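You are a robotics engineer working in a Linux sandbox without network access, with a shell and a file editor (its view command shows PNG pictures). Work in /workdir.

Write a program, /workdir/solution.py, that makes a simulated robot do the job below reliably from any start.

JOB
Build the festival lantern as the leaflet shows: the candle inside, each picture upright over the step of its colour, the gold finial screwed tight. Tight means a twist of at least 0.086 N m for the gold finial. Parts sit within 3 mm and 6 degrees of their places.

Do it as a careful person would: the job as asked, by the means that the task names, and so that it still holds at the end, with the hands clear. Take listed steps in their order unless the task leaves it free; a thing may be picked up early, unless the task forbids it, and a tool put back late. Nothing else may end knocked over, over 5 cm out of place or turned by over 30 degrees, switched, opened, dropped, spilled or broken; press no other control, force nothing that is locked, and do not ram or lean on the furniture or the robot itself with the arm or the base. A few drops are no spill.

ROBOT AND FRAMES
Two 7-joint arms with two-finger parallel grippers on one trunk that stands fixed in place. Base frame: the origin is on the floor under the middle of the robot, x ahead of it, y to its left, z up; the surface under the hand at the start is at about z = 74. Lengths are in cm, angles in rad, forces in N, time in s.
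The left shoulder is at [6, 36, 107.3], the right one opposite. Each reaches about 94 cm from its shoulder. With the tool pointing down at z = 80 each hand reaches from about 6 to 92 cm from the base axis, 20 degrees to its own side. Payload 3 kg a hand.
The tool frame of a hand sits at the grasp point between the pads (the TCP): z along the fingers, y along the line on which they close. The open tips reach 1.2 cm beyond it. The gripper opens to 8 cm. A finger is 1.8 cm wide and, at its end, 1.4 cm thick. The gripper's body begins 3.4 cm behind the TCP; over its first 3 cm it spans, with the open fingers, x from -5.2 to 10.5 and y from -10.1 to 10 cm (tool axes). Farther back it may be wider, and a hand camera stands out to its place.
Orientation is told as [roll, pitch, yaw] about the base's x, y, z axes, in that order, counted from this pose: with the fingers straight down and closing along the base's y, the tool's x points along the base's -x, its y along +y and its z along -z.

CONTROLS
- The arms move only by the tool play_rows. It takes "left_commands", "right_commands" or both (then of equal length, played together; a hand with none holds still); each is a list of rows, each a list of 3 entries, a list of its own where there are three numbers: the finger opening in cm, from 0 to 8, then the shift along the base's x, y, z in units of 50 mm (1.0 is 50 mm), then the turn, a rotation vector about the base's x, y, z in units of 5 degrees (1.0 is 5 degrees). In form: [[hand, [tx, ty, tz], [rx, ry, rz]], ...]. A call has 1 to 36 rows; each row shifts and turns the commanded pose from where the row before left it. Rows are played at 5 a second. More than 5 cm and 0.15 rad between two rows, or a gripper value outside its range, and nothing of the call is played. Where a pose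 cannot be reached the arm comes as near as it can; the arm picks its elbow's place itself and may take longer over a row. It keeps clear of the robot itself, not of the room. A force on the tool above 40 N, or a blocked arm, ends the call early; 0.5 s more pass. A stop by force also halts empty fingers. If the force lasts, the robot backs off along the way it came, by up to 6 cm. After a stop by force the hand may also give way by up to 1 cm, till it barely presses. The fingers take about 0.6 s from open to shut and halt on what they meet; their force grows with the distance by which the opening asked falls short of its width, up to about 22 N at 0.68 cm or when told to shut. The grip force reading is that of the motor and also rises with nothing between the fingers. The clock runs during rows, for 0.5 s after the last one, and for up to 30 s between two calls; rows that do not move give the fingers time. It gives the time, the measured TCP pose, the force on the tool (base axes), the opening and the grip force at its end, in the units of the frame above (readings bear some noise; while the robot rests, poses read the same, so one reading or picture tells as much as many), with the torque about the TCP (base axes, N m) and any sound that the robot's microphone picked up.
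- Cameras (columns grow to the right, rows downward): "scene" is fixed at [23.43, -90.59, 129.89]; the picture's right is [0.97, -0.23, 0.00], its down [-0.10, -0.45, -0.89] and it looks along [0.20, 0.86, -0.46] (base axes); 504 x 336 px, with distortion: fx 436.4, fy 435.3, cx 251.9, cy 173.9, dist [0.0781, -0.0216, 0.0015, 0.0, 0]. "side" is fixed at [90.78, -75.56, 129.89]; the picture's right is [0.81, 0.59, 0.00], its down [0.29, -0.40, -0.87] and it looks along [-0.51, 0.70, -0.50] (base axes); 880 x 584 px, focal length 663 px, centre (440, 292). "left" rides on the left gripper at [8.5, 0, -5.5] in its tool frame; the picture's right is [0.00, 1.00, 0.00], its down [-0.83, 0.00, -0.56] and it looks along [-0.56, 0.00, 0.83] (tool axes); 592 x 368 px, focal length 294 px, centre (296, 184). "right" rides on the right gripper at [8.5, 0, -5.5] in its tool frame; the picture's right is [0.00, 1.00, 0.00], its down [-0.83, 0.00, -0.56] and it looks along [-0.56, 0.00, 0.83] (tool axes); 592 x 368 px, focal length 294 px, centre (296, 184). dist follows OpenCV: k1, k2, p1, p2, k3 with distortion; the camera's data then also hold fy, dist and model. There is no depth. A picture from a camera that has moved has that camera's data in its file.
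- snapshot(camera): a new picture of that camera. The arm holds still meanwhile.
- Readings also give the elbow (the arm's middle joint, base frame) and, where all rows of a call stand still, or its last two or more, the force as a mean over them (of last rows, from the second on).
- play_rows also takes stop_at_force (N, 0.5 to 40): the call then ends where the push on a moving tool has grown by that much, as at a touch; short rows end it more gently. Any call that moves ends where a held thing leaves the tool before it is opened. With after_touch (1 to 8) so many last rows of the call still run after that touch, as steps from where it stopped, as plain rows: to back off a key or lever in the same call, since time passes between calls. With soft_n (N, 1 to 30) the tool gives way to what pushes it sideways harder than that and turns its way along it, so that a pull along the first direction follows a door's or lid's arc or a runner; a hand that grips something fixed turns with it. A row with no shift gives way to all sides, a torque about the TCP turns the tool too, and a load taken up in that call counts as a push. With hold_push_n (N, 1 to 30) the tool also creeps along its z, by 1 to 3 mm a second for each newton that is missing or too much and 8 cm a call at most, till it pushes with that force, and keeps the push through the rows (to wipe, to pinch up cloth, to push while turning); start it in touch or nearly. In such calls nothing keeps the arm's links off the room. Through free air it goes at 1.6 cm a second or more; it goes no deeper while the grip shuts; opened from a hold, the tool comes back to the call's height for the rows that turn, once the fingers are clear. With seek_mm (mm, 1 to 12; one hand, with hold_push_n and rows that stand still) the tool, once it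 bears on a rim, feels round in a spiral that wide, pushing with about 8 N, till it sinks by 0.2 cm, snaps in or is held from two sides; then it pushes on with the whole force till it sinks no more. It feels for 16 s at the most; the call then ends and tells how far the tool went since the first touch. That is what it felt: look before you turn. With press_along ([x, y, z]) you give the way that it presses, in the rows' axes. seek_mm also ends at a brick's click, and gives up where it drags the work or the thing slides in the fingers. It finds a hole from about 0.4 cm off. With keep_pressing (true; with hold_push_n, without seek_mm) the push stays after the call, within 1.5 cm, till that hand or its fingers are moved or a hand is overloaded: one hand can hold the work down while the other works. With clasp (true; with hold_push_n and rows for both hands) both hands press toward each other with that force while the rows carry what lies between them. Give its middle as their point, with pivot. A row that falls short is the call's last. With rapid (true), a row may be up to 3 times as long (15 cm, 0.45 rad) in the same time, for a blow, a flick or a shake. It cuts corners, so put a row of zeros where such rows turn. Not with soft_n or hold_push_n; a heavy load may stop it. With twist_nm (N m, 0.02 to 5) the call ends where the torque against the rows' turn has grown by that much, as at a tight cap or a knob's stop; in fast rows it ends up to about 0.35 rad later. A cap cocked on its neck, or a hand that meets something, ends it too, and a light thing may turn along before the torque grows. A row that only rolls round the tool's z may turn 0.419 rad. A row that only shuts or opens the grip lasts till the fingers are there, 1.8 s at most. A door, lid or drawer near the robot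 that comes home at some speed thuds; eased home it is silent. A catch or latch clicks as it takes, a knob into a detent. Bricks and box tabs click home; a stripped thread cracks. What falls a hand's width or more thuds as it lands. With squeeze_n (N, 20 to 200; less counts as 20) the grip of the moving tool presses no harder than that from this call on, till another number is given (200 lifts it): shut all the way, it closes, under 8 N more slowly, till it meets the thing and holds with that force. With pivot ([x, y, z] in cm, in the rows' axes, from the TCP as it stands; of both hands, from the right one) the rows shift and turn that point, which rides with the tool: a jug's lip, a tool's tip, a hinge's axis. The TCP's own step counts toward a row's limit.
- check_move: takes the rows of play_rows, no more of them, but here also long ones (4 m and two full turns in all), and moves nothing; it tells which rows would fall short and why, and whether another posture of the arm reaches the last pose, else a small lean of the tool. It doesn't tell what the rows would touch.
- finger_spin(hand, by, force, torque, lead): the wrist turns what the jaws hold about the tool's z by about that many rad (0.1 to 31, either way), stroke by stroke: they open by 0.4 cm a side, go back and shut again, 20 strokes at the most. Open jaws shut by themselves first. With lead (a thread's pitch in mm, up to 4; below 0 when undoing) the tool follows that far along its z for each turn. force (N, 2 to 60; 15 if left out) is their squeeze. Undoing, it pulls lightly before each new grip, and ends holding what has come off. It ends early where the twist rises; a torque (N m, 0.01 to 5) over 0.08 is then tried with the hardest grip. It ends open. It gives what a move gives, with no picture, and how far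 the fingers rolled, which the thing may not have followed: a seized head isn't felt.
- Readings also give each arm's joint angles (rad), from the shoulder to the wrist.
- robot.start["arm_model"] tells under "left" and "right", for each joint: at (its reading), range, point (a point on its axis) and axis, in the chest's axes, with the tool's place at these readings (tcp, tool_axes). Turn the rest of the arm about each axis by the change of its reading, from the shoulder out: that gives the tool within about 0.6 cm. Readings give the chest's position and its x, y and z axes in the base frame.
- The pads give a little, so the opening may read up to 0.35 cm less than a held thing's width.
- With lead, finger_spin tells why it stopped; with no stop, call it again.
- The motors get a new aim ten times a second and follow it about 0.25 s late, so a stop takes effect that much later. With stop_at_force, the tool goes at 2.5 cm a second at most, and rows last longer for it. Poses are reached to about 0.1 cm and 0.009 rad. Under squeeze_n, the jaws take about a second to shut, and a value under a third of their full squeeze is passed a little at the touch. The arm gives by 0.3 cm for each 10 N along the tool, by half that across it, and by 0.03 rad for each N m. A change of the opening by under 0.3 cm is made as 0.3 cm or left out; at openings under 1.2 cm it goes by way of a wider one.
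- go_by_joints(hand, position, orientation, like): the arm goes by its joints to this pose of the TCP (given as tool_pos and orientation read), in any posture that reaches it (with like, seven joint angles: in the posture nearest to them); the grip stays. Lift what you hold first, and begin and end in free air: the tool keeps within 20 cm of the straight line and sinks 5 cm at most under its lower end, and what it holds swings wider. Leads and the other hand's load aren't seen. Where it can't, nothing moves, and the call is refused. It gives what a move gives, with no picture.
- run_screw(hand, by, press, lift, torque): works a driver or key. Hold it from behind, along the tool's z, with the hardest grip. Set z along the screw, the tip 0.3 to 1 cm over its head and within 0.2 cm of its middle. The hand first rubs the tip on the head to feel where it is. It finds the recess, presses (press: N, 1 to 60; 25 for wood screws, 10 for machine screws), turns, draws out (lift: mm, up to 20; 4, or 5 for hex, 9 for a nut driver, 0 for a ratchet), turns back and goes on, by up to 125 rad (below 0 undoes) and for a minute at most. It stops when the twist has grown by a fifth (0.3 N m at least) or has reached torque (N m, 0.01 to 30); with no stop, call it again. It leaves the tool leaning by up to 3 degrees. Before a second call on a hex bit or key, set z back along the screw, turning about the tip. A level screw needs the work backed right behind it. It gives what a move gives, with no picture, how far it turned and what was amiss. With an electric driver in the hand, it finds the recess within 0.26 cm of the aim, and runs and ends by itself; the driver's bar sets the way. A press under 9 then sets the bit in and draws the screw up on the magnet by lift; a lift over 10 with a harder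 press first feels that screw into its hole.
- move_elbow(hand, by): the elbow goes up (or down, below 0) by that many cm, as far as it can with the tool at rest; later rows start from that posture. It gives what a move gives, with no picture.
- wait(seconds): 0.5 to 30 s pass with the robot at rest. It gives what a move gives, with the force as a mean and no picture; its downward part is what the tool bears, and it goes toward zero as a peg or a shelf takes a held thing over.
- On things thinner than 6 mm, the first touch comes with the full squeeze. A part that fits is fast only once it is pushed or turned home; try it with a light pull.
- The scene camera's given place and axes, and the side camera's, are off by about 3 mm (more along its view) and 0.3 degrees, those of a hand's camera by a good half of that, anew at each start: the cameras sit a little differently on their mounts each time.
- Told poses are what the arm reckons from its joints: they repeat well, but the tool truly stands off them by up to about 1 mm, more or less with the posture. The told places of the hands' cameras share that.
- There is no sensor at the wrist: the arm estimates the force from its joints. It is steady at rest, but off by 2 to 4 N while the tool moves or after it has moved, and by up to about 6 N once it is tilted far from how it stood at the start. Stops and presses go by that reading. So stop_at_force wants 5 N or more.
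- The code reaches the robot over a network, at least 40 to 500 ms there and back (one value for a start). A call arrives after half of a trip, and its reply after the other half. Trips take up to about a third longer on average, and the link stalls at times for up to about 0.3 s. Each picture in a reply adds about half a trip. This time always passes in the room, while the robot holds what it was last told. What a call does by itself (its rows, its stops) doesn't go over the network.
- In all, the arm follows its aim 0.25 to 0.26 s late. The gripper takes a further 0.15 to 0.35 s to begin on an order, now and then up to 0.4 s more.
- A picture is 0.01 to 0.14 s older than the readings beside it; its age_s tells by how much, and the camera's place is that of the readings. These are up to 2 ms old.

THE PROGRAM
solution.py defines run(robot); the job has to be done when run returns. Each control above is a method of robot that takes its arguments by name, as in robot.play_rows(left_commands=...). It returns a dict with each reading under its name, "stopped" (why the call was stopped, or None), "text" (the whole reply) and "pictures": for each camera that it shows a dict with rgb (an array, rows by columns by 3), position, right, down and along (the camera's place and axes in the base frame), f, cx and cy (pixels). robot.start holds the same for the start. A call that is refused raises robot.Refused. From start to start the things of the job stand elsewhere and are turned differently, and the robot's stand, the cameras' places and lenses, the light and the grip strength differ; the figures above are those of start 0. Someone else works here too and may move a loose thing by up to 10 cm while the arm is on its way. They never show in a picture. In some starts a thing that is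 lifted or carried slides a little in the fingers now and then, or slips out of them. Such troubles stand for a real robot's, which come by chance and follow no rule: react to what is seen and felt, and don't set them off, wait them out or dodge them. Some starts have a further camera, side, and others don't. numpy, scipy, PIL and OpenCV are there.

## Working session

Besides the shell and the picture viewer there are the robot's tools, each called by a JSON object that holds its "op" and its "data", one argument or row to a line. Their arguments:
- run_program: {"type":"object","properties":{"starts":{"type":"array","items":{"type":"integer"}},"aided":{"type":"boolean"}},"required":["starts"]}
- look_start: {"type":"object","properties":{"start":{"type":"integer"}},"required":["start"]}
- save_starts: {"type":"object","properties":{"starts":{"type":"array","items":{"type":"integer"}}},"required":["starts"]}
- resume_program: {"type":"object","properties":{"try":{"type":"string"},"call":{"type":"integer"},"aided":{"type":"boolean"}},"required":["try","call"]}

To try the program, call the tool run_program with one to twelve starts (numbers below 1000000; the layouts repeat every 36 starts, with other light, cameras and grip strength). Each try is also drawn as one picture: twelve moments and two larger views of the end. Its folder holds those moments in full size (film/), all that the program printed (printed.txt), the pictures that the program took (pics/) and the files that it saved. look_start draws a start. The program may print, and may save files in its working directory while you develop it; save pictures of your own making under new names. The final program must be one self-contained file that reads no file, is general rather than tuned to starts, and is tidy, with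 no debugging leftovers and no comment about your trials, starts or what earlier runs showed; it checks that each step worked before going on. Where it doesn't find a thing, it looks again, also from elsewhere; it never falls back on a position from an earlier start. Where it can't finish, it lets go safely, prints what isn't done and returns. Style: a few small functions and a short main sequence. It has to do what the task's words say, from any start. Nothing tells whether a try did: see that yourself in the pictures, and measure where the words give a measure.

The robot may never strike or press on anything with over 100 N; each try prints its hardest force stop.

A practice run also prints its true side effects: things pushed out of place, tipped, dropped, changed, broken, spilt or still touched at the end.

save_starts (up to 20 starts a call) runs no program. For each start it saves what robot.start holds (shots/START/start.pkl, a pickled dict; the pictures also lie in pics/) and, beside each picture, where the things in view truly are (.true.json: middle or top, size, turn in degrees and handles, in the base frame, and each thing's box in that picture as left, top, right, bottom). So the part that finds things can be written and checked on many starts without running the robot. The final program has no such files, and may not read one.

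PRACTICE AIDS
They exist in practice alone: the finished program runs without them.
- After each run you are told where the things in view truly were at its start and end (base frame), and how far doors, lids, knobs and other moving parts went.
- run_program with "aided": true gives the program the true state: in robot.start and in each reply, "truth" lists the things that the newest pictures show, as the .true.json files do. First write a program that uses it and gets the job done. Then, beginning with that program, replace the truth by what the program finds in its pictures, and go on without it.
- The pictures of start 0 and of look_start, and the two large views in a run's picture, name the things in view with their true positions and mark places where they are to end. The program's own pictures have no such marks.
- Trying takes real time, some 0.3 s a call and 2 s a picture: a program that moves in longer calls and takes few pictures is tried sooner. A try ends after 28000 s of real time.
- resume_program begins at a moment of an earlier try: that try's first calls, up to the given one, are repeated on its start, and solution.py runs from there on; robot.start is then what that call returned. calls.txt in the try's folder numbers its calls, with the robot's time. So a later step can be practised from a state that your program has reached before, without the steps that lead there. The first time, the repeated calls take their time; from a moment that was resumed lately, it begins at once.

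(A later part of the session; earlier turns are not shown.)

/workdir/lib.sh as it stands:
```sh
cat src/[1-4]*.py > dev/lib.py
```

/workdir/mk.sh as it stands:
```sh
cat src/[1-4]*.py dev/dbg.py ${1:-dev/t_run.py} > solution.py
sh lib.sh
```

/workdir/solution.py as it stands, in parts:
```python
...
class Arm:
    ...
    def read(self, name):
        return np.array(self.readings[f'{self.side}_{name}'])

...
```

```bash
cd /workdir && sed -n 251,490p src/4*.py
```

```text
    def plan(self, part, ways):
        """Chooses an arm, a grasp and one of its goals, and turns the part's frame to suit the grasp."""
        options, room = [], self.room(part)

        def effort(arm, tool, rise):
            return room.effort(arm, [tool, backed(tool, 4), backed(tool, 8), up(5) @ tool, up(rise) @ tool], part.width + 2)

        for arm, (k, (grasp, goals, cost)) in product(self.arms, enumerate(ways)):
            cost += 2 * self.tried[part, arm, k]
            takes = [(effort(arm, part.pose @ turn @ grasp, 12), turn) for turn in variants(part)]
            if np.isfinite(min(take for take, _ in takes)):
                gives = [(effort(arm, goal @ grasp, part.depth + 3), goal) for goal in goals]
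                options += [(take + give + cost, arm, k, turn, goal) for (take, turn), (give, goal) in product(takes, gives)]
        for total, arm, k, turn, goal in sorted(options, key=lambda option: option[0])[:20]:
            grasp = ways[k][0]
            take, give = part.pose @ turn @ grasp, goal @ grasp
            if np.isfinite(total):
                self.park(but=arm)
                if arm.can_follow(*self.route(arm, backed(take, 7)), take, up(12) @ take, up(part.depth + 3) @ give, give):
                    self.tried[part, arm, k] += 1
                    part.pose = part.pose @ turn
                    return arm, grasp, goal
        raise Setback(f'no hand can bring the {part.name} to its place')

    def enclose(self, arm, part, grasp):
        """Goes down round the part, makes sure that it is still there and centres the fingers on it."""
        self.reach(arm, backed(part.pose @ grasp, 6))
        arm.grip(part.width + 2)
        tool = arm.tool()
        for attempt in range(4):
            arm.move(part.pose @ grasp, start=tool, step=0.4, stop_at_force=10)
            view = arm.look()
            tool = view.tool
            fit(part, [view], self.scene(), FIRM)
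            if outline_match(part, [view], self.scene())[0] < 0.5:
                break
            tidy_pose(part)
            if (abs((inv(tool) @ part.pose @ grasp)[:3, 3]) < (0.2, 0.06 + 0.04 * attempt, 0.2)).all():
                return
        self.let_go(arm, part)
        raise Setback(f'the fingers do not get round the {part.name}')

    def pick(self, arm, part, grasp):
        self.enclose(arm, part, grasp)
        arm.grip(0)
        if not max(part.width - 0.4, 0.1) < arm.read('finger_gap') < part.width + (1.2 if part.lies() else 0.4):
            self.let_go(arm, part)
            raise Setback(f'the fingers missed the {part.name}')
        arm.load, arm.source, arm.grasp, arm.hold = part, part.pose, grasp, inv(grasp)
        part.seated, part.home = False, part.pose if part.home is None else part.home
        arm.move(up(2) @ arm.tool(), step=0.7)
        self.measure_hold(arm)

    def let_go(self, arm, part):
        arm.load = None
        arm.grip(part.width + 2)
        arm.move(backed(arm.tool(), 6), step=1.5)

    def measure_hold(self, arm):
        """Takes a picture and finds in it how the part sits in the fingers."""
        view, part = arm.look(), arm.load
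        part.pose = view.tool @ arm.hold
        fit(part, [view], self.scene(), GRIPPED, OUTLINE + CREASES + DETAIL, view.tool @ inv(arm.grasp), arm.grasp)
        arm.hold = inv(view.tool) @ part.pose
        return view

    # ------------------------------------------------------------ putting things

    def line_up(self, arm, turn):
        """Brings the held part right over its seat."""
        part = arm.load
        rise = up(part.depth + HOVER)
        aside = pose((0, -4 if part.thin else 0, 0.4))  # clear of the step of its colour
        self.reach(arm, rise @ self.seat_of(part) @ aside @ turn @ inv(arm.hold))
        view = self.measure_hold(arm)
        for attempt in range(8):
            part.pose = view.tool @ arm.hold
            if attempt < 3:
                self.measure_lantern(view, part)
            goal = rise @ self.seat_of(part) @ turn
            if part.turns == ROUND:
                goal = goal @ spin(lean_and_yaw(inv(goal) @ part.pose)[1])
            shift, angle = (goal - part.pose)[:3, 3], apart(goal, part.pose)[1]
            if abs(shift[:2]).max() < 0.045 + 0.01 * attempt and angle < 0.012 and abs(shift[2]) < 0.2:
                return view.tool, pose(shift) @ view.tool
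            arm.move((goal @ inv(part.pose) if angle > 0.007 else pose(shift)) @ view.tool, start=view.tool, step=0.5)
            view = arm.look()
        raise Setback(f'the {part.name} cannot be lined up')

    def find_grooves(self, arm, start, above):
        """Starts a panel between its posts and sways it, so that a post that rides on its edge drops on."""
        entered = up(-HOVER - 2) @ above
        if arm.move(entered, start=start, step=0.25, stop_at_force=8):
            arm.move(*(entered @ pose((0, y, 0)) for y in (0.3, -0.3, 0)), start=entered, step=0.07, stop_at_force=8)
        return arm.look().tool

    def lower(self, arm, start, end):
        """Goes down to the end pose or till something bears, and gives how much of the way is left."""
        if start[2, 3] - end[2, 3] > 4:
            if not arm.move(up(2) @ end, start=start, step=0.3, stop_at_force=8):
                return arm.tool()[2, 3] - end[2, 3]
            start = arm.look().tool
        arm.move(up(-0.1) @ end, start=start, step=0.15, stop_at_force=8)
        return arm.tool()[2, 3] - end[2, 3]

    def insert(self, arm, turn):
        part = arm.load
        for _ in range(4):
            start, above = self.line_up(arm, turn)
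            if part.thin:
                start = self.find_grooves(arm, start, above)
            if self.lower(arm, start, up(part.slide + part.thread - HOVER - part.depth) @ above) < 0.3:
                return
            arm.move(above, step=0.5)
        raise Setback(f'the {part.name} does not go in')

    def check_seated(self, arm, part):
        view = arm.look()
        part.pose = self.seat_of(part)
        self.measure_lantern(view, part)
        if not self.sits(part, [view]):
            raise Setback(f'the {part.name} does not sit in its place')
        part.seated = True

    def set_down(self, arm, place):
        """Stands the held part at a place, feeling for the slot if that is in a rack, and lets go."""
        part = arm.load
        self.reach(arm, up(2.5) @ place @ inv(arm.hold))
        self.measure_hold(arm)
        for aside in (0, 0.12, -0.12, 0.24, -0.24, 0):
            end = place @ inv(arm.hold) @ pose((0, aside, 0))
            arm.move(up(1.8) @ end, step=0.5)
            if self.lower(arm, arm.look().tool, end) < 0.5 or not part.racked:
                break
        part.pose = arm.tool() @ arm.hold
        self.let_go(arm, part)

    # ------------------------------------------------------------ the steps

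    def stand_up(self, part):
        """Takes a part that lies, and stands it on a free spot of the board."""
        if not part.waists:
            raise Setback(f'the {part.name} lies so that it cannot be taken')
        for _ in range(3):
            arm, grasp, goal = self.plan(part, ways_upright(part, self.free_spots(part)))
            if self.locate(arm, part, backed(part.pose @ grasp, 7)):
                self.pick(arm, part, grasp)
                self.set_down(arm, goal)
                part.pose = pose(part.middle() * (1, 1, 0)) @ up(BOARD) @ spin(lean_and_yaw(arm.tool() @ DOWN)[1])
            if not part.lies():
                return

    def take_back(self, part):
        """Returns a part to where it came from, as what it rests on has to be fitted anew."""
        arm, grasp, goal = self.plan(part, ways_to(part, [part.home @ turn for turn in variants(part)]))
        self.locate(arm, part, backed(part.pose @ grasp, 7))
        self.pick(arm, part, grasp)
        arm.move(up(part.depth) @ arm.tool(), step=0.7)
        self.set_down(arm, goal)

    def approach(self, part):
        """Plans how to fit a part and brings the hand over it; gives the arm, the grasp and the turn in the seat."""
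        for _ in range(4):
            if part.lies():
                self.stand_up(part)
            seat = up(part.slide + 0.5) @ self.seat_of(part)
            arm, grasp, goal = self.plan(part, ways_to(part, [seat @ turn for turn in variants(part)]))
            if part.covers:
                self.travel(arm, up(part.depth + HOVER) @ goal @ grasp)
                self.measure_lantern(arm.look(), part)
            if self.locate(arm, part, backed(part.pose @ grasp, 7)):
                return arm, grasp, inv(seat) @ goal
        raise Setback(f'the {part.name} does not stay put')

    def install(self, part):
        if part.pose is None:
            raise Setback(f'the {part.name} is not to be seen')
        arm, grasp, turn = self.approach(part)
        self.pick(arm, part, grasp)
        self.insert(arm, turn)
        self.let_go(arm, part)
        self.check_seated(arm, part)

    def tighten(self, finial):
        """Screws the finial down till the twist rises, and makes sure that it has come home."""
        arm, grasp = min(product(self.arms, (turn @ grasp_of(finial, 0) for turn in variants(finial))),
                         key=lambda option: option[0].strain(finial.pose @ option[1]))
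        if not self.sits(finial, self.look_from_two_sides(arm, backed(finial.pose @ grasp, 5))):
            raise Setback('the finial is not on its stud')
        tidy_pose(finial)
        self.enclose(arm, finial, up(-0.1) @ grasp)
        stopped = None
        for _ in range(5):
            stopped = stopped or arm.screw(TWIST)
        self.let_go(arm, finial)
        if 'twist' not in (stopped or ''):
            raise Setback('the finial does not get tight')
        views = self.look_from_two_sides(arm, arm.tool())
        if not self.sits(finial, views) or (finial.pose - self.seat_of(finial))[2, 3] > 0.35:
            raise Setback('the finial has not come home')
        self.tight = True

    def free_hands(self):
        for arm in self.arms:
            if arm.load:
                self.set_down(arm, arm.source)

    def carry_on(self):
        """Takes stock, and does in the leaflet's order what is still to do."""
        self.free_hands()
        self.survey()
        for part in reversed(self.parts):
            if part.seated and not all(other.seated for other in part.rests_on):
                self.take_back(part)
        for part in self.parts:
            if not part.seated:
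                self.install(part)
        self.tighten(self.parts[-1])

    def attempt(self, step):
        """Runs a step and tells whether it went through."""
        try:
            step()
        except (Setback, self.robot.Refused) as setback:
            print(f'Setback: {setback}.')
            return False
        return True

    def get_ready(self):
        for arm in self.arms:
            arm.calibrate()
            arm.move(at_height(arm.tool(), 110))

    def build(self):
        for _ in range(TRIES):
            if self.attempt(self.carry_on):
                return
```

```bash
cd /workdir && cat dev/dbg.py dev/t_run.py dev/t_drop.py dev/hd.py dev/simu.py dev/plans.py dev/ed.py
```

```text
# ---- development only
import pickle as _pk, time as _tm, functools as _ft
np.set_printoptions(precision=3,suppress=True,linewidth=200)
_N=[0]; _pic=[0]
import builtins as _bi
def print(*a,**k):
    with open('log.txt','a') as f: _bi.print(*a,file=f)
    if not str(a[0]).startswith(('   [','[','===')): _bi.print(*a)
class _Rob:
    def __init__(s,r): s._r=r; s.start=r.start; s.Refused=r.Refused
    def __getattr__(s,n):
        f=getattr(s._r,n)
        def g(**k):
            r=f(**k); _N[0]+=1
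            if n=='check_move' and 'short' in r['text']: print(f'   [{_N[0]}] check:',r['text'][:150])
            if r.get('stopped'): print(f'   [{_N[0]}] STOP',r['stopped'][:90],[(r.get(h+'_wrist_force'),r.get(h+'_tool_pos')) for h in('left','right') if h+'_commands' in k],r.get('sound'))
            if n=='go_by_joints': print(f'   [{_N[0]}] swing',k['hand'],r[k['hand']+'_elbow'],'moved',round(norm(np.array(k['position'])-r[k['hand']+'_tool_pos']),2))
            if n=='finger_spin' or 'twist_nm' in k or 'seek_mm' in k: print(f'[{_N[0]}]',n,r.get('stopped'),r.get('fingers rolled'),r.get('strokes'),[r.get(k['hand']+x) for x in('_tool_pos','_wrist_force')] if 'hand' in k else '')
            return r
        return g
def _tw(T): return np.r_[T[:3,3],turn_of(T)]
_fit=fit; _insearch=[0]; _shots={}
def fit(part,views,scene,spread,*a,**k):
    p0=part.pose; _fit(part,views,scene,spread,*a,**k)
    if _insearch[0]: return
    m,n=outline_match(part,views,scene); e=misses(views,[nearest_edges(v,part,scene,DETAIL[-1]) for v in views],part.pose)
    print(f'   [{_N[0]}] fit {part.name}{" (held)" if np.array_equal(spread,GRIPPED) else ""} d={_tw(inv(p0)@part.pose)} out={m:.2f}/{n} det={(abs(e)<.5).mean() if len(e) else 0:.2f}/{len(e)}'+_true(part))
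    _keep(part,views,scene,p0)
def _keep(part,views,scene,p0):
    if part.name in('lantern','board'): return
    _shots.setdefault(_N[0],[]).append(dict(name=part.name,i=([_job.plinth]+_job.parts).index(part),before=p0,after=part.pose,poses=[p.pose for p in [_job.plinth]+_job.parts],views=[v.n for v in views],corr=[inv(v.told)@v.camera for v in views]))
_search=search
def search(part,views,scene,near=None):
    _insearch[0]=1; p0=part.pose; s=_search(part,views,scene,near); _insearch[0]=0
    print(f'   [{_N[0]}] search {part.name} {s:.2f} at {part.middle()} tilt {np.degrees(tilt_of(part.pose)):.1f} yaw {np.degrees(lean_and_yaw(part.pose)[1]):.1f}'+_true(part)); _keep(part,views,scene,p0); return s
_truth=[None]
def _true(part):
    th=_truth[0]
    if not th: return ''
    if isinstance(th,dict): th=th.get('things',[])
    key={'top frame':'frame'}.get(part.name,part.name).replace(' panel',' picture')
    c=[t for t in th if key in t['name'] and 'centre' in t]
    if not c: return ''
    t=min(c,key=lambda t:norm(np.array(t['centre'])-part.middle()))
    return f" | err {(part.middle()-t['centre']).round(2)} yaw {np.degrees(wrap(lean_and_yaw(part.pose)[1]-np.radians(t['yaw']),QUARTER)):.1f} tilt {np.degrees(tilt_of(part.pose)):.1f}/{t['tilt']}"
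_look=Arm.look; _views={}
def _look2(s):
    r=s.robot.snapshot(camera=s.side); p=r['pictures'][s.side]; v=View(p,float(s.read('finger_gap')),s.correction); v.n=_N[0]; p=dict(p,truth=r.get('truth')); _truth[0]=r.get('truth')
    _pk.dump((p,float(s.read('finger_gap'))),open(f'v{v.n:04d}.pkl','wb')); return v
Arm.look=_look2
def _log(cls,name,show):
    f=getattr(cls,name,None)
    if f is None: return
    def g(s,*a,**k):
        try: r=f(s,*a,**k)
        except Setback as e: print(f'[{_N[0]}] {name} SETBACK {e}'); raise
        t=show(s,r,*a)
        if t: print(f'[{_N[0]}] {name}',t)
        return r
    setattr(cls,name,g)
def _desc(a,T): c=a.coordinates(T); return f'{c[:3].round(1)} lean {np.degrees(norm(c[3:6])):.0f} yaw {np.degrees(c[6]):.0f} strain {a.strain(T):.1f}'
_log(Job,'plan',lambda s,r,p,g,*a:f'{p.name}: {r[0].side} take {_desc(r[0],p.pose@r[1])} give {_desc(r[0],r[2]@r[1])}')
def _elb(a):
    c=np.cross(a.wrist(a.tool())-a.shoulder,(0,0,1)); return (a.read('elbow')-a.shoulder)@c/norm(c)
_cross=Job.cross
def _cross2(s,a,g):
    _cross(s,a,g); d=apart(a.tool(),g)
    if d[0]>0.4 or d[1]>0.03 or abs(_elb(a))>6: print(f'   [{_N[0]}] cross {a.side} short {d[0]:.2f} {d[1]:.2f} elbow {_elb(a):.1f} {a.read("elbow")} at {_desc(a,a.tool())}')
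Job.cross=_cross2
def _posts():
    th=_truth[0] or []
    if isinstance(th,dict): th=th.get('things',[])
    return [t['tilt'] for t in th if 'post' in t['name']]
_log(Job,'find_grooves',lambda s,r,*a:f'posts {_posts()}')
_log(Arm,'calibrate',lambda a,r:f'{_tw(a.correction)}')
_log(Job,'pick',lambda s,r,a,*x:f"gap {a.read('finger_gap')} force {a.read('grip_force')}")
_log(Job,'line_up',lambda s,r,a,t:f"off {_tw(inv(s.seat_of(a.load)@t)@a.load.pose)} f {a.read('wrist_force')}")
_log(Job,'lower',lambda s,r,a,*x:f"left {r:.2f} f {a.read('wrist_force')} posts {_posts()}")
_log(Job,'check_seated',lambda s,r,a,p:f"{p.name} {_tw(inv(s.plinth.pose@p.seat)@p.pose)}")
_log(Job,'set_down',lambda s,r,a,p:'done')
_log(Job,'stand_up',lambda s,r,p:_ckpt('stood '+p.name))
_log(Job,'tighten',lambda s,r,p:f'tight {_tw(inv(s.seat_of(p))@p.pose)}')
_log(Job,'survey',lambda s,r:_ckpt('survey'))
_log(Job,'install',lambda s,r,p:_ckpt(p.name))
def _ckpt(tag):
    _pk.dump(dict(n=_N[0],poses=[(p.pose,p.seated,p.home) for p in [_job.plinth]+_job.parts],board=_job.board.pose,corr=[a.correction for a in _job.arms],op=[a.opening for a in _job.arms]),open(f'ck{_N[0]:04d}.pkl','wb')); print(f'=== checkpoint {_N[0]} {tag}')
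    _pk.dump(_shots,open('shots.pkl','wb'))
def _load(job,f):
    c=_pk.load(open(f,'rb')); _N[0]=c['n']; job.board.pose=c.get('board')
    for p,(a,b,st) in zip([job.plinth]+job.parts,c['poses']): p.pose,p.seated,p.home=a,b,st
    for a,x,o in zip(job.arms,c['corr'],c['op']): a.correction,a.opening=x,o
_init=Job.__init__
def _init2(s,robot):
    global _job; _job=s; _init(s,robot)
Job.__init__=_init2
_catch=Exception
def _guard(f):
    import traceback
    try: f()
    except _catch as e: print('CRASH',repr(e)[:200],[(t.name,t.lineno) for t in traceback.extract_tb(e.__traceback__)][-4:])
    finally: _pk.dump(_shots,open('shots.pkl','wb'))
def run(robot):
    job=Job(_Rob(robot))
    _guard(lambda:(job.get_ready(),job.build(),job.attempt(job.park),print('tight',job.tight,'cpu',round(_tm.process_time()))))
def _drops(job):
    rnd=np.random.default_rng(int(abs(job.plinth.pose[0,3])*1000))
    for part in job.parts[5:9]:
        try:
            arm,grasp,turn=job.approach(part); job.pick(arm,part,grasp)
        except Setback as e: print('skip',part.name,e); part.pose=None; continue
        goal=up(part.depth+HOVER)@job.seat_of(part)@pose((0,-4,.4))@turn@inv(arm.hold)
        rows=arm.rows([arm.tool(),*job.route(arm,goal)],3); k=min(int(rnd.integers(3,10)),len(rows)-1); arm.load=None
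        arm.play(rows[:k-1]+[[1.5,*r[1:]] for r in rows[k-1:k+2]]); arm.opening=8; part.pose=None; print(f'=== drop {part.name} call {_N[0]} row {k}',arm.read('tool_pos'))
        c=job.plinth.pose[:2,3]; t=None; _ckpt('dropped')
        for a,(x,y,yaw,slant) in product(job.arms,next(job.lookouts)):
            job.travel(a,camera_at((np.clip(c[0]+x,34,72),np.clip(c[1]+y*a.sign,-44,36),118),yaw*a.sign,slant)); a.look()
            th=_truth[0]; th=th['things'] if isinstance(th,dict) else th; t=next((x for x in th if part.name.split()[0]+' pic' in x['name']),t)
        print('landed',part.name,t and (t['centre'],t['yaw'],t['tilt']))
        if t: job.look_from_two_sides(job.arms[1],pose((max(t['centre'][0],39),t['centre'][1],92))@DOWN); _ckpt('looked')
def run(robot):
    job=Job(_Rob(robot)); install=job.install
    class Done(Exception): pass
    def first(part):
        if part.thin: _drops(job); raise Done
        install(part)
    job.install=first
    def go():
        with suppress(Done): job.get_ready(); job.build()
        job.attempt(job.park)
    _guard(go)
def _resume(robot):
    import base64
    open('ck.pkl','wb').write(base64.b64decode(_CK))
    r=_Rob(robot); r.start=dict(robot.start); r.start.update({k:v for k,v in robot.wait(seconds=0.5).items() if k!='pictures'})
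    if 'arm_model' not in r.start: r.start['arm_model']={h:{'point':[None,[6,36*s,0]]} for h,s in(('left',1),('right',-1))}
    job=Job(r); _load(job,'ck.pkl'); _N[0]+=1; return job
# kinematic stand-in for the robot: catches code errors and shows plans. simu.py START [part_index x y yaw tilt]...
import sys,glob,json,pickle,os,time
import numpy as np
src=''.join(open(f).read() for f in sorted(glob.glob('src/[1-4]*.py')))+open('dev/dbg.py').read()+open(os.environ.get('T','dev/t_run.py')).read()
exec(compile(src,'all','exec'))
RGB=dict(red=(200,40,35),orange=(235,130,30),gold=(215,170,50),yellow=(235,220,50),blue=(40,90,190),purple=(130,60,190),cream=(235,235,195),brown=(45,40,38),green=(80,130,106),grey=(150,150,155),finger=(30,30,30))
class Sim:
    class Refused(Exception): pass
    def __init__(s,n):
        s.start=pickle.load(open(f'shots/{n}/start.pkl','rb')); s.r={k:v for k,v in s.start.items() if k not in('pictures','arm_model')}
        th={}
        for f in glob.glob(f'shots/{n}/pics/*.true.json'):
            d=json.load(open(f))
            for t in d['things'] if isinstance(d,dict) else d:
                if 'centre' in t: th[t['name'],tuple(t['centre'])]=t
        th=list(th.values()); s.board,s.plinth,s.parts=make_kit(); s.all=[s.plinth]+s.parts
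        for p in s.all:
            key={'top frame':'frame'}.get(p.name,p.name).replace(' panel',' picture'); t=[t for t in th if key in t['name']][0]; th.remove(t)
            p.pose=pose(t['centre'])@spin(np.radians(t['yaw']))@roll(np.radians(t['tilt']))@pose(-p.shape.middle)
        y=s.parts[8].pose@inv(SLOTS[0]); b=dict(centre=list(y[:3,3]),yaw=np.degrees(lean_and_yaw(y)[1])-90)
        s.board.pose=pose(b['centre'][:2]+[BOARD])@spin(np.radians(b['yaw']+90)); s.fixed=[s.board]
        s.T={h:Arm(s,h).tool() for h in('left','right')}; s.gap=dict(left=8,right=8); s.held=dict(left=None,right=None); s.drop=None
    def reply(s,**k):
        for h,T in s.T.items():
            s.r[h+'_tool_pos']=T[:3,3].tolist(); s.r[h+'_orientation']=Rotation.from_matrix((T@DOWN)[:3,:3]).as_euler('xyz').tolist(); s.r[h+'_finger_gap']=s.gap[h]
            a=_job.arms[h=='right']; s.r[h+'_elbow']=((a.shoulder+a.wrist(T))/2+(0,0,25)).tolist()
        return dict(s.r,**{'stopped':None,'text':'',**k})
    def check_move(s,**k): return s.reply()
    def wait(s,**k): return s.reply()
    def go_by_joints(s,**k): return s.reply()
    def finger_spin(s,**k): s.parts[-1].pose=s.plinth.pose@s.parts[-1].seat; return s.reply(stopped='the twist rose')
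    def play_rows(s,left_commands=None,right_commands=None,**k):
        for h,rows in(('left',left_commands),('right',right_commands)):
            for g,t,r in rows or []:
                assert norm(t)<=1 and norm(r)<=1.72,(t,r)
                T=s.T[h]; s.T[h]=T=pose(T[:3,3]+5*np.array(t),np.radians(5*np.array(r)))@pose((0,0,0),turn_of(T))
                if s.held[h]:
                    p,H=s.held[h]; p.pose=T@H
                    if g>s.gap[h]+.1: s.held[h]=None; s.gap[h]=g; s.rest(p)
                    elif s.drop and s.drop[0] is p and T[2,3]>92: p.pose=s.drop[1]; s.drop=None; s.held[h]=None; s.gap[h]=0
                else:
                    s.gap[h]=g
                    for p in s.parts if g==0 else []:
                        q=put(inv(p.pose)@T,np.mgrid[-.8:.9:.4,-3:3:.05,-.8:1.1:.3].reshape(3,-1).T); ins=np.any([(q@pl[:,:3].T+pl[:,3]).max(1)<0 for pl in p.shape.planes],axis=0)
                        y=put(inv(T)@p.pose,q[ins])[:,1]
                        if len(y) and y.min()<.3 and y.max()>-.3 and np.ptp(y)<5.5: s.gap[h]=max(np.ptp(y),.3); s.held[h]=p,inv(T)@p.pose; break
        return s.reply()
    def rest(s,p):
        lean,yaw=lean_and_yaw(p.pose)
        if p.name=='post' and norm(lean)>2.5: p.pose=p.pose@END_FOR_END; lean,yaw=lean_and_yaw(p.pose)
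        for q in s.parts:
            seat=s.plinth.pose@q.seat
            if q.name==p.name and apart(seat,p.pose)[0]<1.2: p.pose=min((up(p.thread)@seat@t for t in variants(p)),key=lambda f:apart(f,p.pose)[1]); return
        stance=spin(yaw) if norm(lean)<.7 else pose(turn=turn_of(p.pose))
        if p.middle()[2]<84: p.pose=pose(p.middle()*(1,1,0))@p.resting(stance,BOARD)
    def snapshot(s,camera):
        C=s.T[camera]@MOUNT; v,u=np.mgrid[:368,:592]; rays=np.stack([(u-295.5)/294,(v-183.5)/294,np.ones(u.shape)],-1).astype('f')
        depth=np.full(u.shape,1e9); im=np.full((368,592,3),170.)
        hand=Part('',Shape(finger_solids(s.gap[camera])),pose=s.T[camera])
        for p in s.all+s.fixed+[hand]:
            F=inv(C)@p.pose
            for (col,c),pl in zip(p.shape.solids,p.shape.planes):
                q=put(F,c); px=q[:,:2]/np.maximum(q[:,2:],.1)*294+(295.5,183.5); (a,b),(e,f)=np.int32(px.min(0).clip(0,600)),np.int32(px.max(0).clip(0,600))+2
                R=rays[b:f,a:e]
                if not R.size or q[:,2].max()<0: continue
                n=pl[:,:3]@F[:3,:3].T; rate=R@n.T+1e-9; t=-(pl[:,3]-n@F[:3,3])/rate
                en=np.where(rate<0,t,-1e9); k=en.argmax(2); en=en.max(2); hit=(en<np.where(rate>0,t,1e9).min(2))&(en>0)&(en<depth[b:f,a:e])
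                depth[b:f,a:e][hit]=en[hit]; im[b:f,a:e][hit]=(np.array(RGB[col])*(.72+.28*(n@C[:3,:3].T@(.35,.5,.8)))[:,None])[k[hit]]
        th=[dict(name={'top frame':'frame'}.get(p.name,p.name).replace(' panel',' picture'),centre=p.middle(),yaw=np.degrees(lean_and_yaw(p.pose)[1]),tilt=round(np.degrees(tilt_of(p.pose)))) for p in s.all]
        return s.reply(truth=th,pictures={camera:dict(rgb=np.uint8(cv2.GaussianBlur(im,(0,0),.6)),position=C[:3,3],right=C[:3,0],down=C[:3,1],along=C[:3,2],f=294,cx=296,cy=184)})
if __name__=='__main__':
    sim=Sim(int(sys.argv[1])); Arm.calibrate=lambda a:None; TRIES=3; _catch=KeyboardInterrupt
    if len(sys.argv)>2:
        i,x,y,yaw,tilt=map(float,sys.argv[2:7]); p=sim.parts[int(i)]; sim.drop=p,pose((x,y,0))@p.resting(spin(yaw)@roll(tilt),BOARD)
    d=f'runs/sim{os.environ.get("S","")}'; os.system(f'rm -rf {d}; mkdir -p {d}'); os.chdir(d)
    run(sim)
    print('off seat:',[(p.name,round(e,2)) for p in sim.parts if (e:=min(norm(put(sim.plinth.pose@q.seat,q.shape.middle)-p.middle()) for q in sim.parts if q.name==p.name))>.1])
# plans every step for every saved layout from the true poses
import sys,glob,json,pickle
sys.path.insert(0,'dev'); import lib; from lib import *
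class Fake:
    Refused=KeyError
    def __init__(s,n): s.start=pickle.load(open(f'shots/{n}/start.pkl','rb'))
    def check_move(s,**k): return {'text':''}
def job_of(n):
    j=Job(Fake(n)); th={}; j.park=lambda but=None:None; j.route=lambda a,g:(g,g)
    for f in glob.glob(f'shots/{n}/pics/*.true.json'):
        d=json.load(open(f))
        for t in d['things'] if isinstance(d,dict) else d:
            if 'centre' in t: th[t['name'],tuple(t['centre'])]=t
    th=list(th.values())
    for p in [j.plinth]+j.parts:
        key={'top frame':'frame'}.get(p.name,p.name).replace(' panel',' picture'); t=[t for t in th if key in t['name']]
        if not t: print(n,'no',p.name); continue
        t=t[0]; th.remove(t); p.t=t
        p.pose=pose(t['centre'])@spin(np.radians(t['yaw']))@pose(-p.shape.middle)
    j.board.pose=j.parts[8].pose@inv(SLOTS[0])
    for p in [j.plinth]+j.parts:
        if p.pose is not None and p.t['tilt']>2:  # leans away from the board's nearest edge
            q=put(inv(j.board.pose),p.t['centre']); k=np.argmax(abs(q[:2])-(17,37)); o=np.zeros(3); o[k]=np.sign(q[k])
            p.pose=pose(p.t['centre'],np.cross((0,0,1),o)*np.radians(p.t['tilt']))@spin(np.radians(p.t['yaw']))@pose(-p.shape.middle)
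    j.pair_posts(); return j
if __name__=='__main__':
  for n in map(int,sys.argv[1:]):
    j=job_of(n); out=[]
    for p in j.parts:
        if p.pose is not None:
            tidy_pose(p); seat=up(p.slide+.5)@j.seat_of(p); at=p.middle().round(0)[:2]
            try:
                a,g,goal=j.plan(p,ways_upright(p,j.free_spots(p)) if p.lies() else ways_to(p,[seat@t for t in variants(p)]))
                s=max(a.strain(p.pose@g),a.strain(up(12)@p.pose@g),a.strain(goal@g),a.strain(up(p.depth+3)@goal@g)); h=min(j.room(p).headroom(a,T@g,hand_boxes(p.width+2)) for T in (p.pose,goal))
                if s>10 or h<.35: out.append(f'{p.name}@{at}t{p.t["tilt"]} {a.side} s{s:.0f} h{h:.1f}')
            except Setback: out.append(f'!!{p.name}@{at}t{p.t["tilt"]}')
        p.pose=j.plinth.pose@p.seat; p.seated=True
    print(n,j.board.pose[:2,3].round(0),out,flush=True)
def sub(f,a,b):
    f={'g':'src/1_geometry.py','v':'src/2_vision.py','a':'src/3_arm.py','j':'src/4_job.py','d':'dev/dbg.py'}.get(f,f)
    s=open(f).read(); assert s.count(a)==1,(s.count(a),a); open(f,'w').write(s.replace(a,b))
def func(f,name,new):
    import re
    f={'g':'src/1_geometry.py','v':'src/2_vision.py','a':'src/3_arm.py','j':'src/4_job.py','d':'dev/dbg.py'}.get(f,f)
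    L=open(f).read().split('\n'); i=[k for k,l in enumerate(L) if re.match(rf'\s*def {name}\(',l)]; assert len(i)==1,(name,i); i=i[0]
    ind=len(L[i])-len(L[i].lstrip()); j=i+1
    while j<len(L) and (not L[j].strip() or len(L[j])-len(L[j].lstrip())>ind): j+=1
    while not L[j-1].strip(): j-=1
    L[i:j]=new.strip('\n').split('\n') if new.strip() else []
    open(f,'w').write('\n'.join(L))
```

```bash
cd /workdir && (T=dev/t_drop.py OMP_NUM_THREADS=1 S=a timeout 500 python dev/simu.py 0 2>&1 | tail -15 &) ; cat dev/xp.py dev/t_a.py; sleep 150; grep -v '^   ' runs/sima/log.txt | tail -20 | cut -c1-200
```

```text
# helpers for physics experiments (aided)
def _th(key,cam='side'):
    r=_job.robot.snapshot(camera=cam); th=r['truth']; th=th['things'] if isinstance(th,dict) else th
    _th.n=getattr(_th,'n',0)+1; cv2.imwrite(f'x{_th.n:02d}.png',np.uint8(r['pictures'][cam]['rgb'])[:,:,::-1])
    t=[t for t in th if key in t['name']]; return t[0] if t else None
def _say(tag,a,cam='side'):
    t=_th('purple',cam); print(_th.n,tag,t and (t['centre'],t['yaw'],t['tilt']),a.read('tool_pos'),a.read('finger_gap'),a.read('wrist_force')); return t
def _T(x,y,z,yaw=0,p=0,r=0): return pose((x,y,z))@spin(yaw)@pitch(p)@roll(r)@DOWN
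def _go(a,T,h=99): a.move(at_height(a.tool(),h),at_height(T,h)); a.swing(at_height(T,h)); a.move(T,step=2)
def _lay(a,x,y,z,yaw):
    t=_th('purple'); c=t['centre']; _go(a,_T(c[0],c[1],90)); a.grip(2.3); a.move(_T(c[0],c[1],83.8),step=1); a.grip(0)
    T=pose((x,y,z+.25))@spin(yaw)@roll(.3)@up(8.6)@DOWN; a.move(up(12)@a.tool(),step=1); _go(a,T); a.grip(8); a.move(up(12)@a.tool(),step=2)
def scoop(a,E,u,L,phi,e,th0=0,margin=.2,over=.25,push=.5,phi1=None,g0=None,per=1):
    Z=np.array([0,0,1.]); phi1=phi if phi1 is None else phi1
    Q=E-L*(np.cos(th0)*u+np.sin(th0)*Z)
    ph=lambda th:phi+(phi1-phi)*np.clip((th-th0)/.4,0,1)
    gap=lambda th:(.3+e*np.cos(th+ph(th)))/np.sin(th+ph(th))
    def at(th,g,flip):
        p=ph(th); zt=-np.cos(p)*Z-np.sin(p)*u; A=np.cos(p)*u-np.sin(p)*Z
        R=np.eye(4); R[:3,:3]=np.column_stack([np.cross(A,zt),A,zt])
        return pose(Q+L*(np.cos(th)*u+np.sin(th)*Z)-A*g/2-zt*(1.2-e))@R@spin(flip)
    flip=min((0,np.pi),key=lambda f:a.strain(at(th0,4,f)))
    g0=g0 or min(gap(th0)+margin,8); T=pose(u*margin)@at(th0,g0,flip); print('g0',g0,gap(th0))
    a.grip(g0); _go(a,up(2.5)@T,86); a.move(T,start=a.look().tool,step=.2,stop_at_force=10); _say('placed',a,'right')
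    s=T; ths=np.linspace(th0,QUARTER-phi1,2000); g=g0; rows=[]; n=0
    while g>1.5:
        g=g-.33; n+=1
        th=ths[np.argmin(abs(gap(ths)-g))]; a.opening=g; off=-u*push*(g0-g)-Z*over; s2=pose(off)@at(th,g,flip)
        r=a.rows([s,s2],.5); rows+=r+[[g,[0,0,0],[0,0,0]]]*(per-len(r)); s=s2
        if n%5==0 or g<=1.5: a.play(rows); rows=[]; t=_say(f'th {np.degrees(th):.0f} g {g:.1f} z {s[2,3]:.2f}',a,'right')
        if n>=10 and not rows and t['tilt']==90: a.grip(4); a.move(up(5)@a.tool()); return t
    a.opening=0; a.move(*[pose(off)@at(t,gap(t),flip) for t in np.linspace(th,QUARTER-phi1,9)[1:]],step=.6); _say('end',a,'right')
    a.move(up(2)@a.tool(),step=.5); return _say('lift',a,'right')
def run(robot):
    r=_Rob(robot); r.start=dict(robot.start); job=Job(r); L,a=job.arms
    t=_say('now',a); u=np.array([1.,0,0])
    def drag(t,x):
        if abs(x-t['centre'][0])<.2: return t
        a.grip(4); _go(a,_T(t['centre'][0]-2,t['centre'][1],77.3,QUARTER),84); a.move(up(-1.0)@a.tool(),step=.15,stop_at_force=5); a.play([[4,[0,0,0],[0,0,0]]]*4,hold_push_n=10)
        a.move(pose((x-t['centre'][0]+.3,0,0))@a.tool(),step=.4,hold_push_n=10); a.move(up(3)@a.tool()); return _say('dragged',a,'right')
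    for kw in (dict(phi=.2,e=.8,over=.45,push=.5),dict(phi=.15,phi1=.5,e=.8,over=.35,push=.5)):
        t=drag(t,56.8); t=scoop(a,np.r_[t['centre'][0]+5.25,t['centre'][1],BOARD],u,10.5,**kw)
        if t['tilt']<80: return
    t=drag(t,58.05); l=t['centre'][0]+5.25-59.3; th0=np.arcsin(1.2/l); print('overhang',l)
    E=np.r_[59.3-(10.5-l)*np.cos(th0),t['centre'][1],BOARD+(10.5-l)*np.sin(th0)]
    scoop(a,E,-u,10.5,-.05,1.75,th0,margin=.3,over=.3,push=.15,phi1=.3,g0=8)
landed purple panel (array([ 32.5 , -39.  ,  92.94]), np.float64(7.58491993315069e-17), 0)
landed orange panel (array([ 32.5  , -33.4  ,  92.985]), np.float64(-3.089513075370798e-17), 0)
landed blue panel (array([ 37.061, -24.203,  95.224]), np.float64(-0.13391943288762864), 0)
landed yellow panel (array([ 33.501, -19.906,  95.28 ]), np.float64(12.857752339704316), 0)
off seat: [('purple panel', np.float64(42.27)), ('orange panel', np.float64(35.83)), ('blue panel', np.float64(21.28)), ('yellow panel', np.float64(21.03)), ('top frame', np.float64(25.69)), ('large roof', np.float64(26.63)), ('small roof', np.float64(43.28)), ('finial', np.float64(32.11))]
=== checkpoint 152 looked
[153] plan orange panel: right take [ 32.5 -33.4  84.5] lean 15 yaw -0 strain 2.8 give [53.5 -6.2 87.3] lean 15 yaw 90 strain 0.4
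[164] pick gap 0.3 force 0.1
=== drop orange panel call 165 row 4 [ 32.497 -33.407 102.298]
=== checkpoint 165 dropped
landed orange panel (array([ 32.5  , -33.4  ,  92.985]), np.float64(-3.089513075370798e-17), 0)
=== checkpoint 179 looked
[181] plan blue panel: left take [ 32.5 -27.8  83.8] lean 0 yaw -180 strain 7.1 give [ 48.5 -11.2  86.7] lean 0 yaw -181 strain 1.4
[192] pick gap 0.3 force 0.0
=== drop blue panel call 193 row 7 [ 41.627 -20.602  98.581]
=== checkpoint 193 dropped
landed blue panel (array([ 37.061, -24.203,  95.224]), np.float64(-0.13391943288762864), 0)
=== checkpoint 206 looked
[208] plan yellow panel: left take [ 32.5 -22.2  83.7] lean 0 yaw -181 strain 4.1 give [43.5 -6.2 86.7] lean 0 yaw -90 strain 0.0
[219] pick gap 0.3 force 0.0
=== drop yellow panel call 220 row 7 [ 34.496 -17.622  98.642]
=== checkpoint 220 dropped
landed yellow panel (array([ 33.501, -19.906,  95.28 ]), np.float64(12.857752339704316), 0)
=== checkpoint 233 looked
off seat: [('purple panel', np.float64(42.27)), ('orange panel', np.float64(35.83)), ('blue panel', np.float64(21.28)), ('yellow panel', np.float64(21.03)), ('top frame', np.float64(25.69)), ('large r
```

```bash
cd /workdir && sh mk.sh dev/t_drop.py && python -c "import ast;ast.parse(open('solution.py').read())"
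```

```text
(no output)
```

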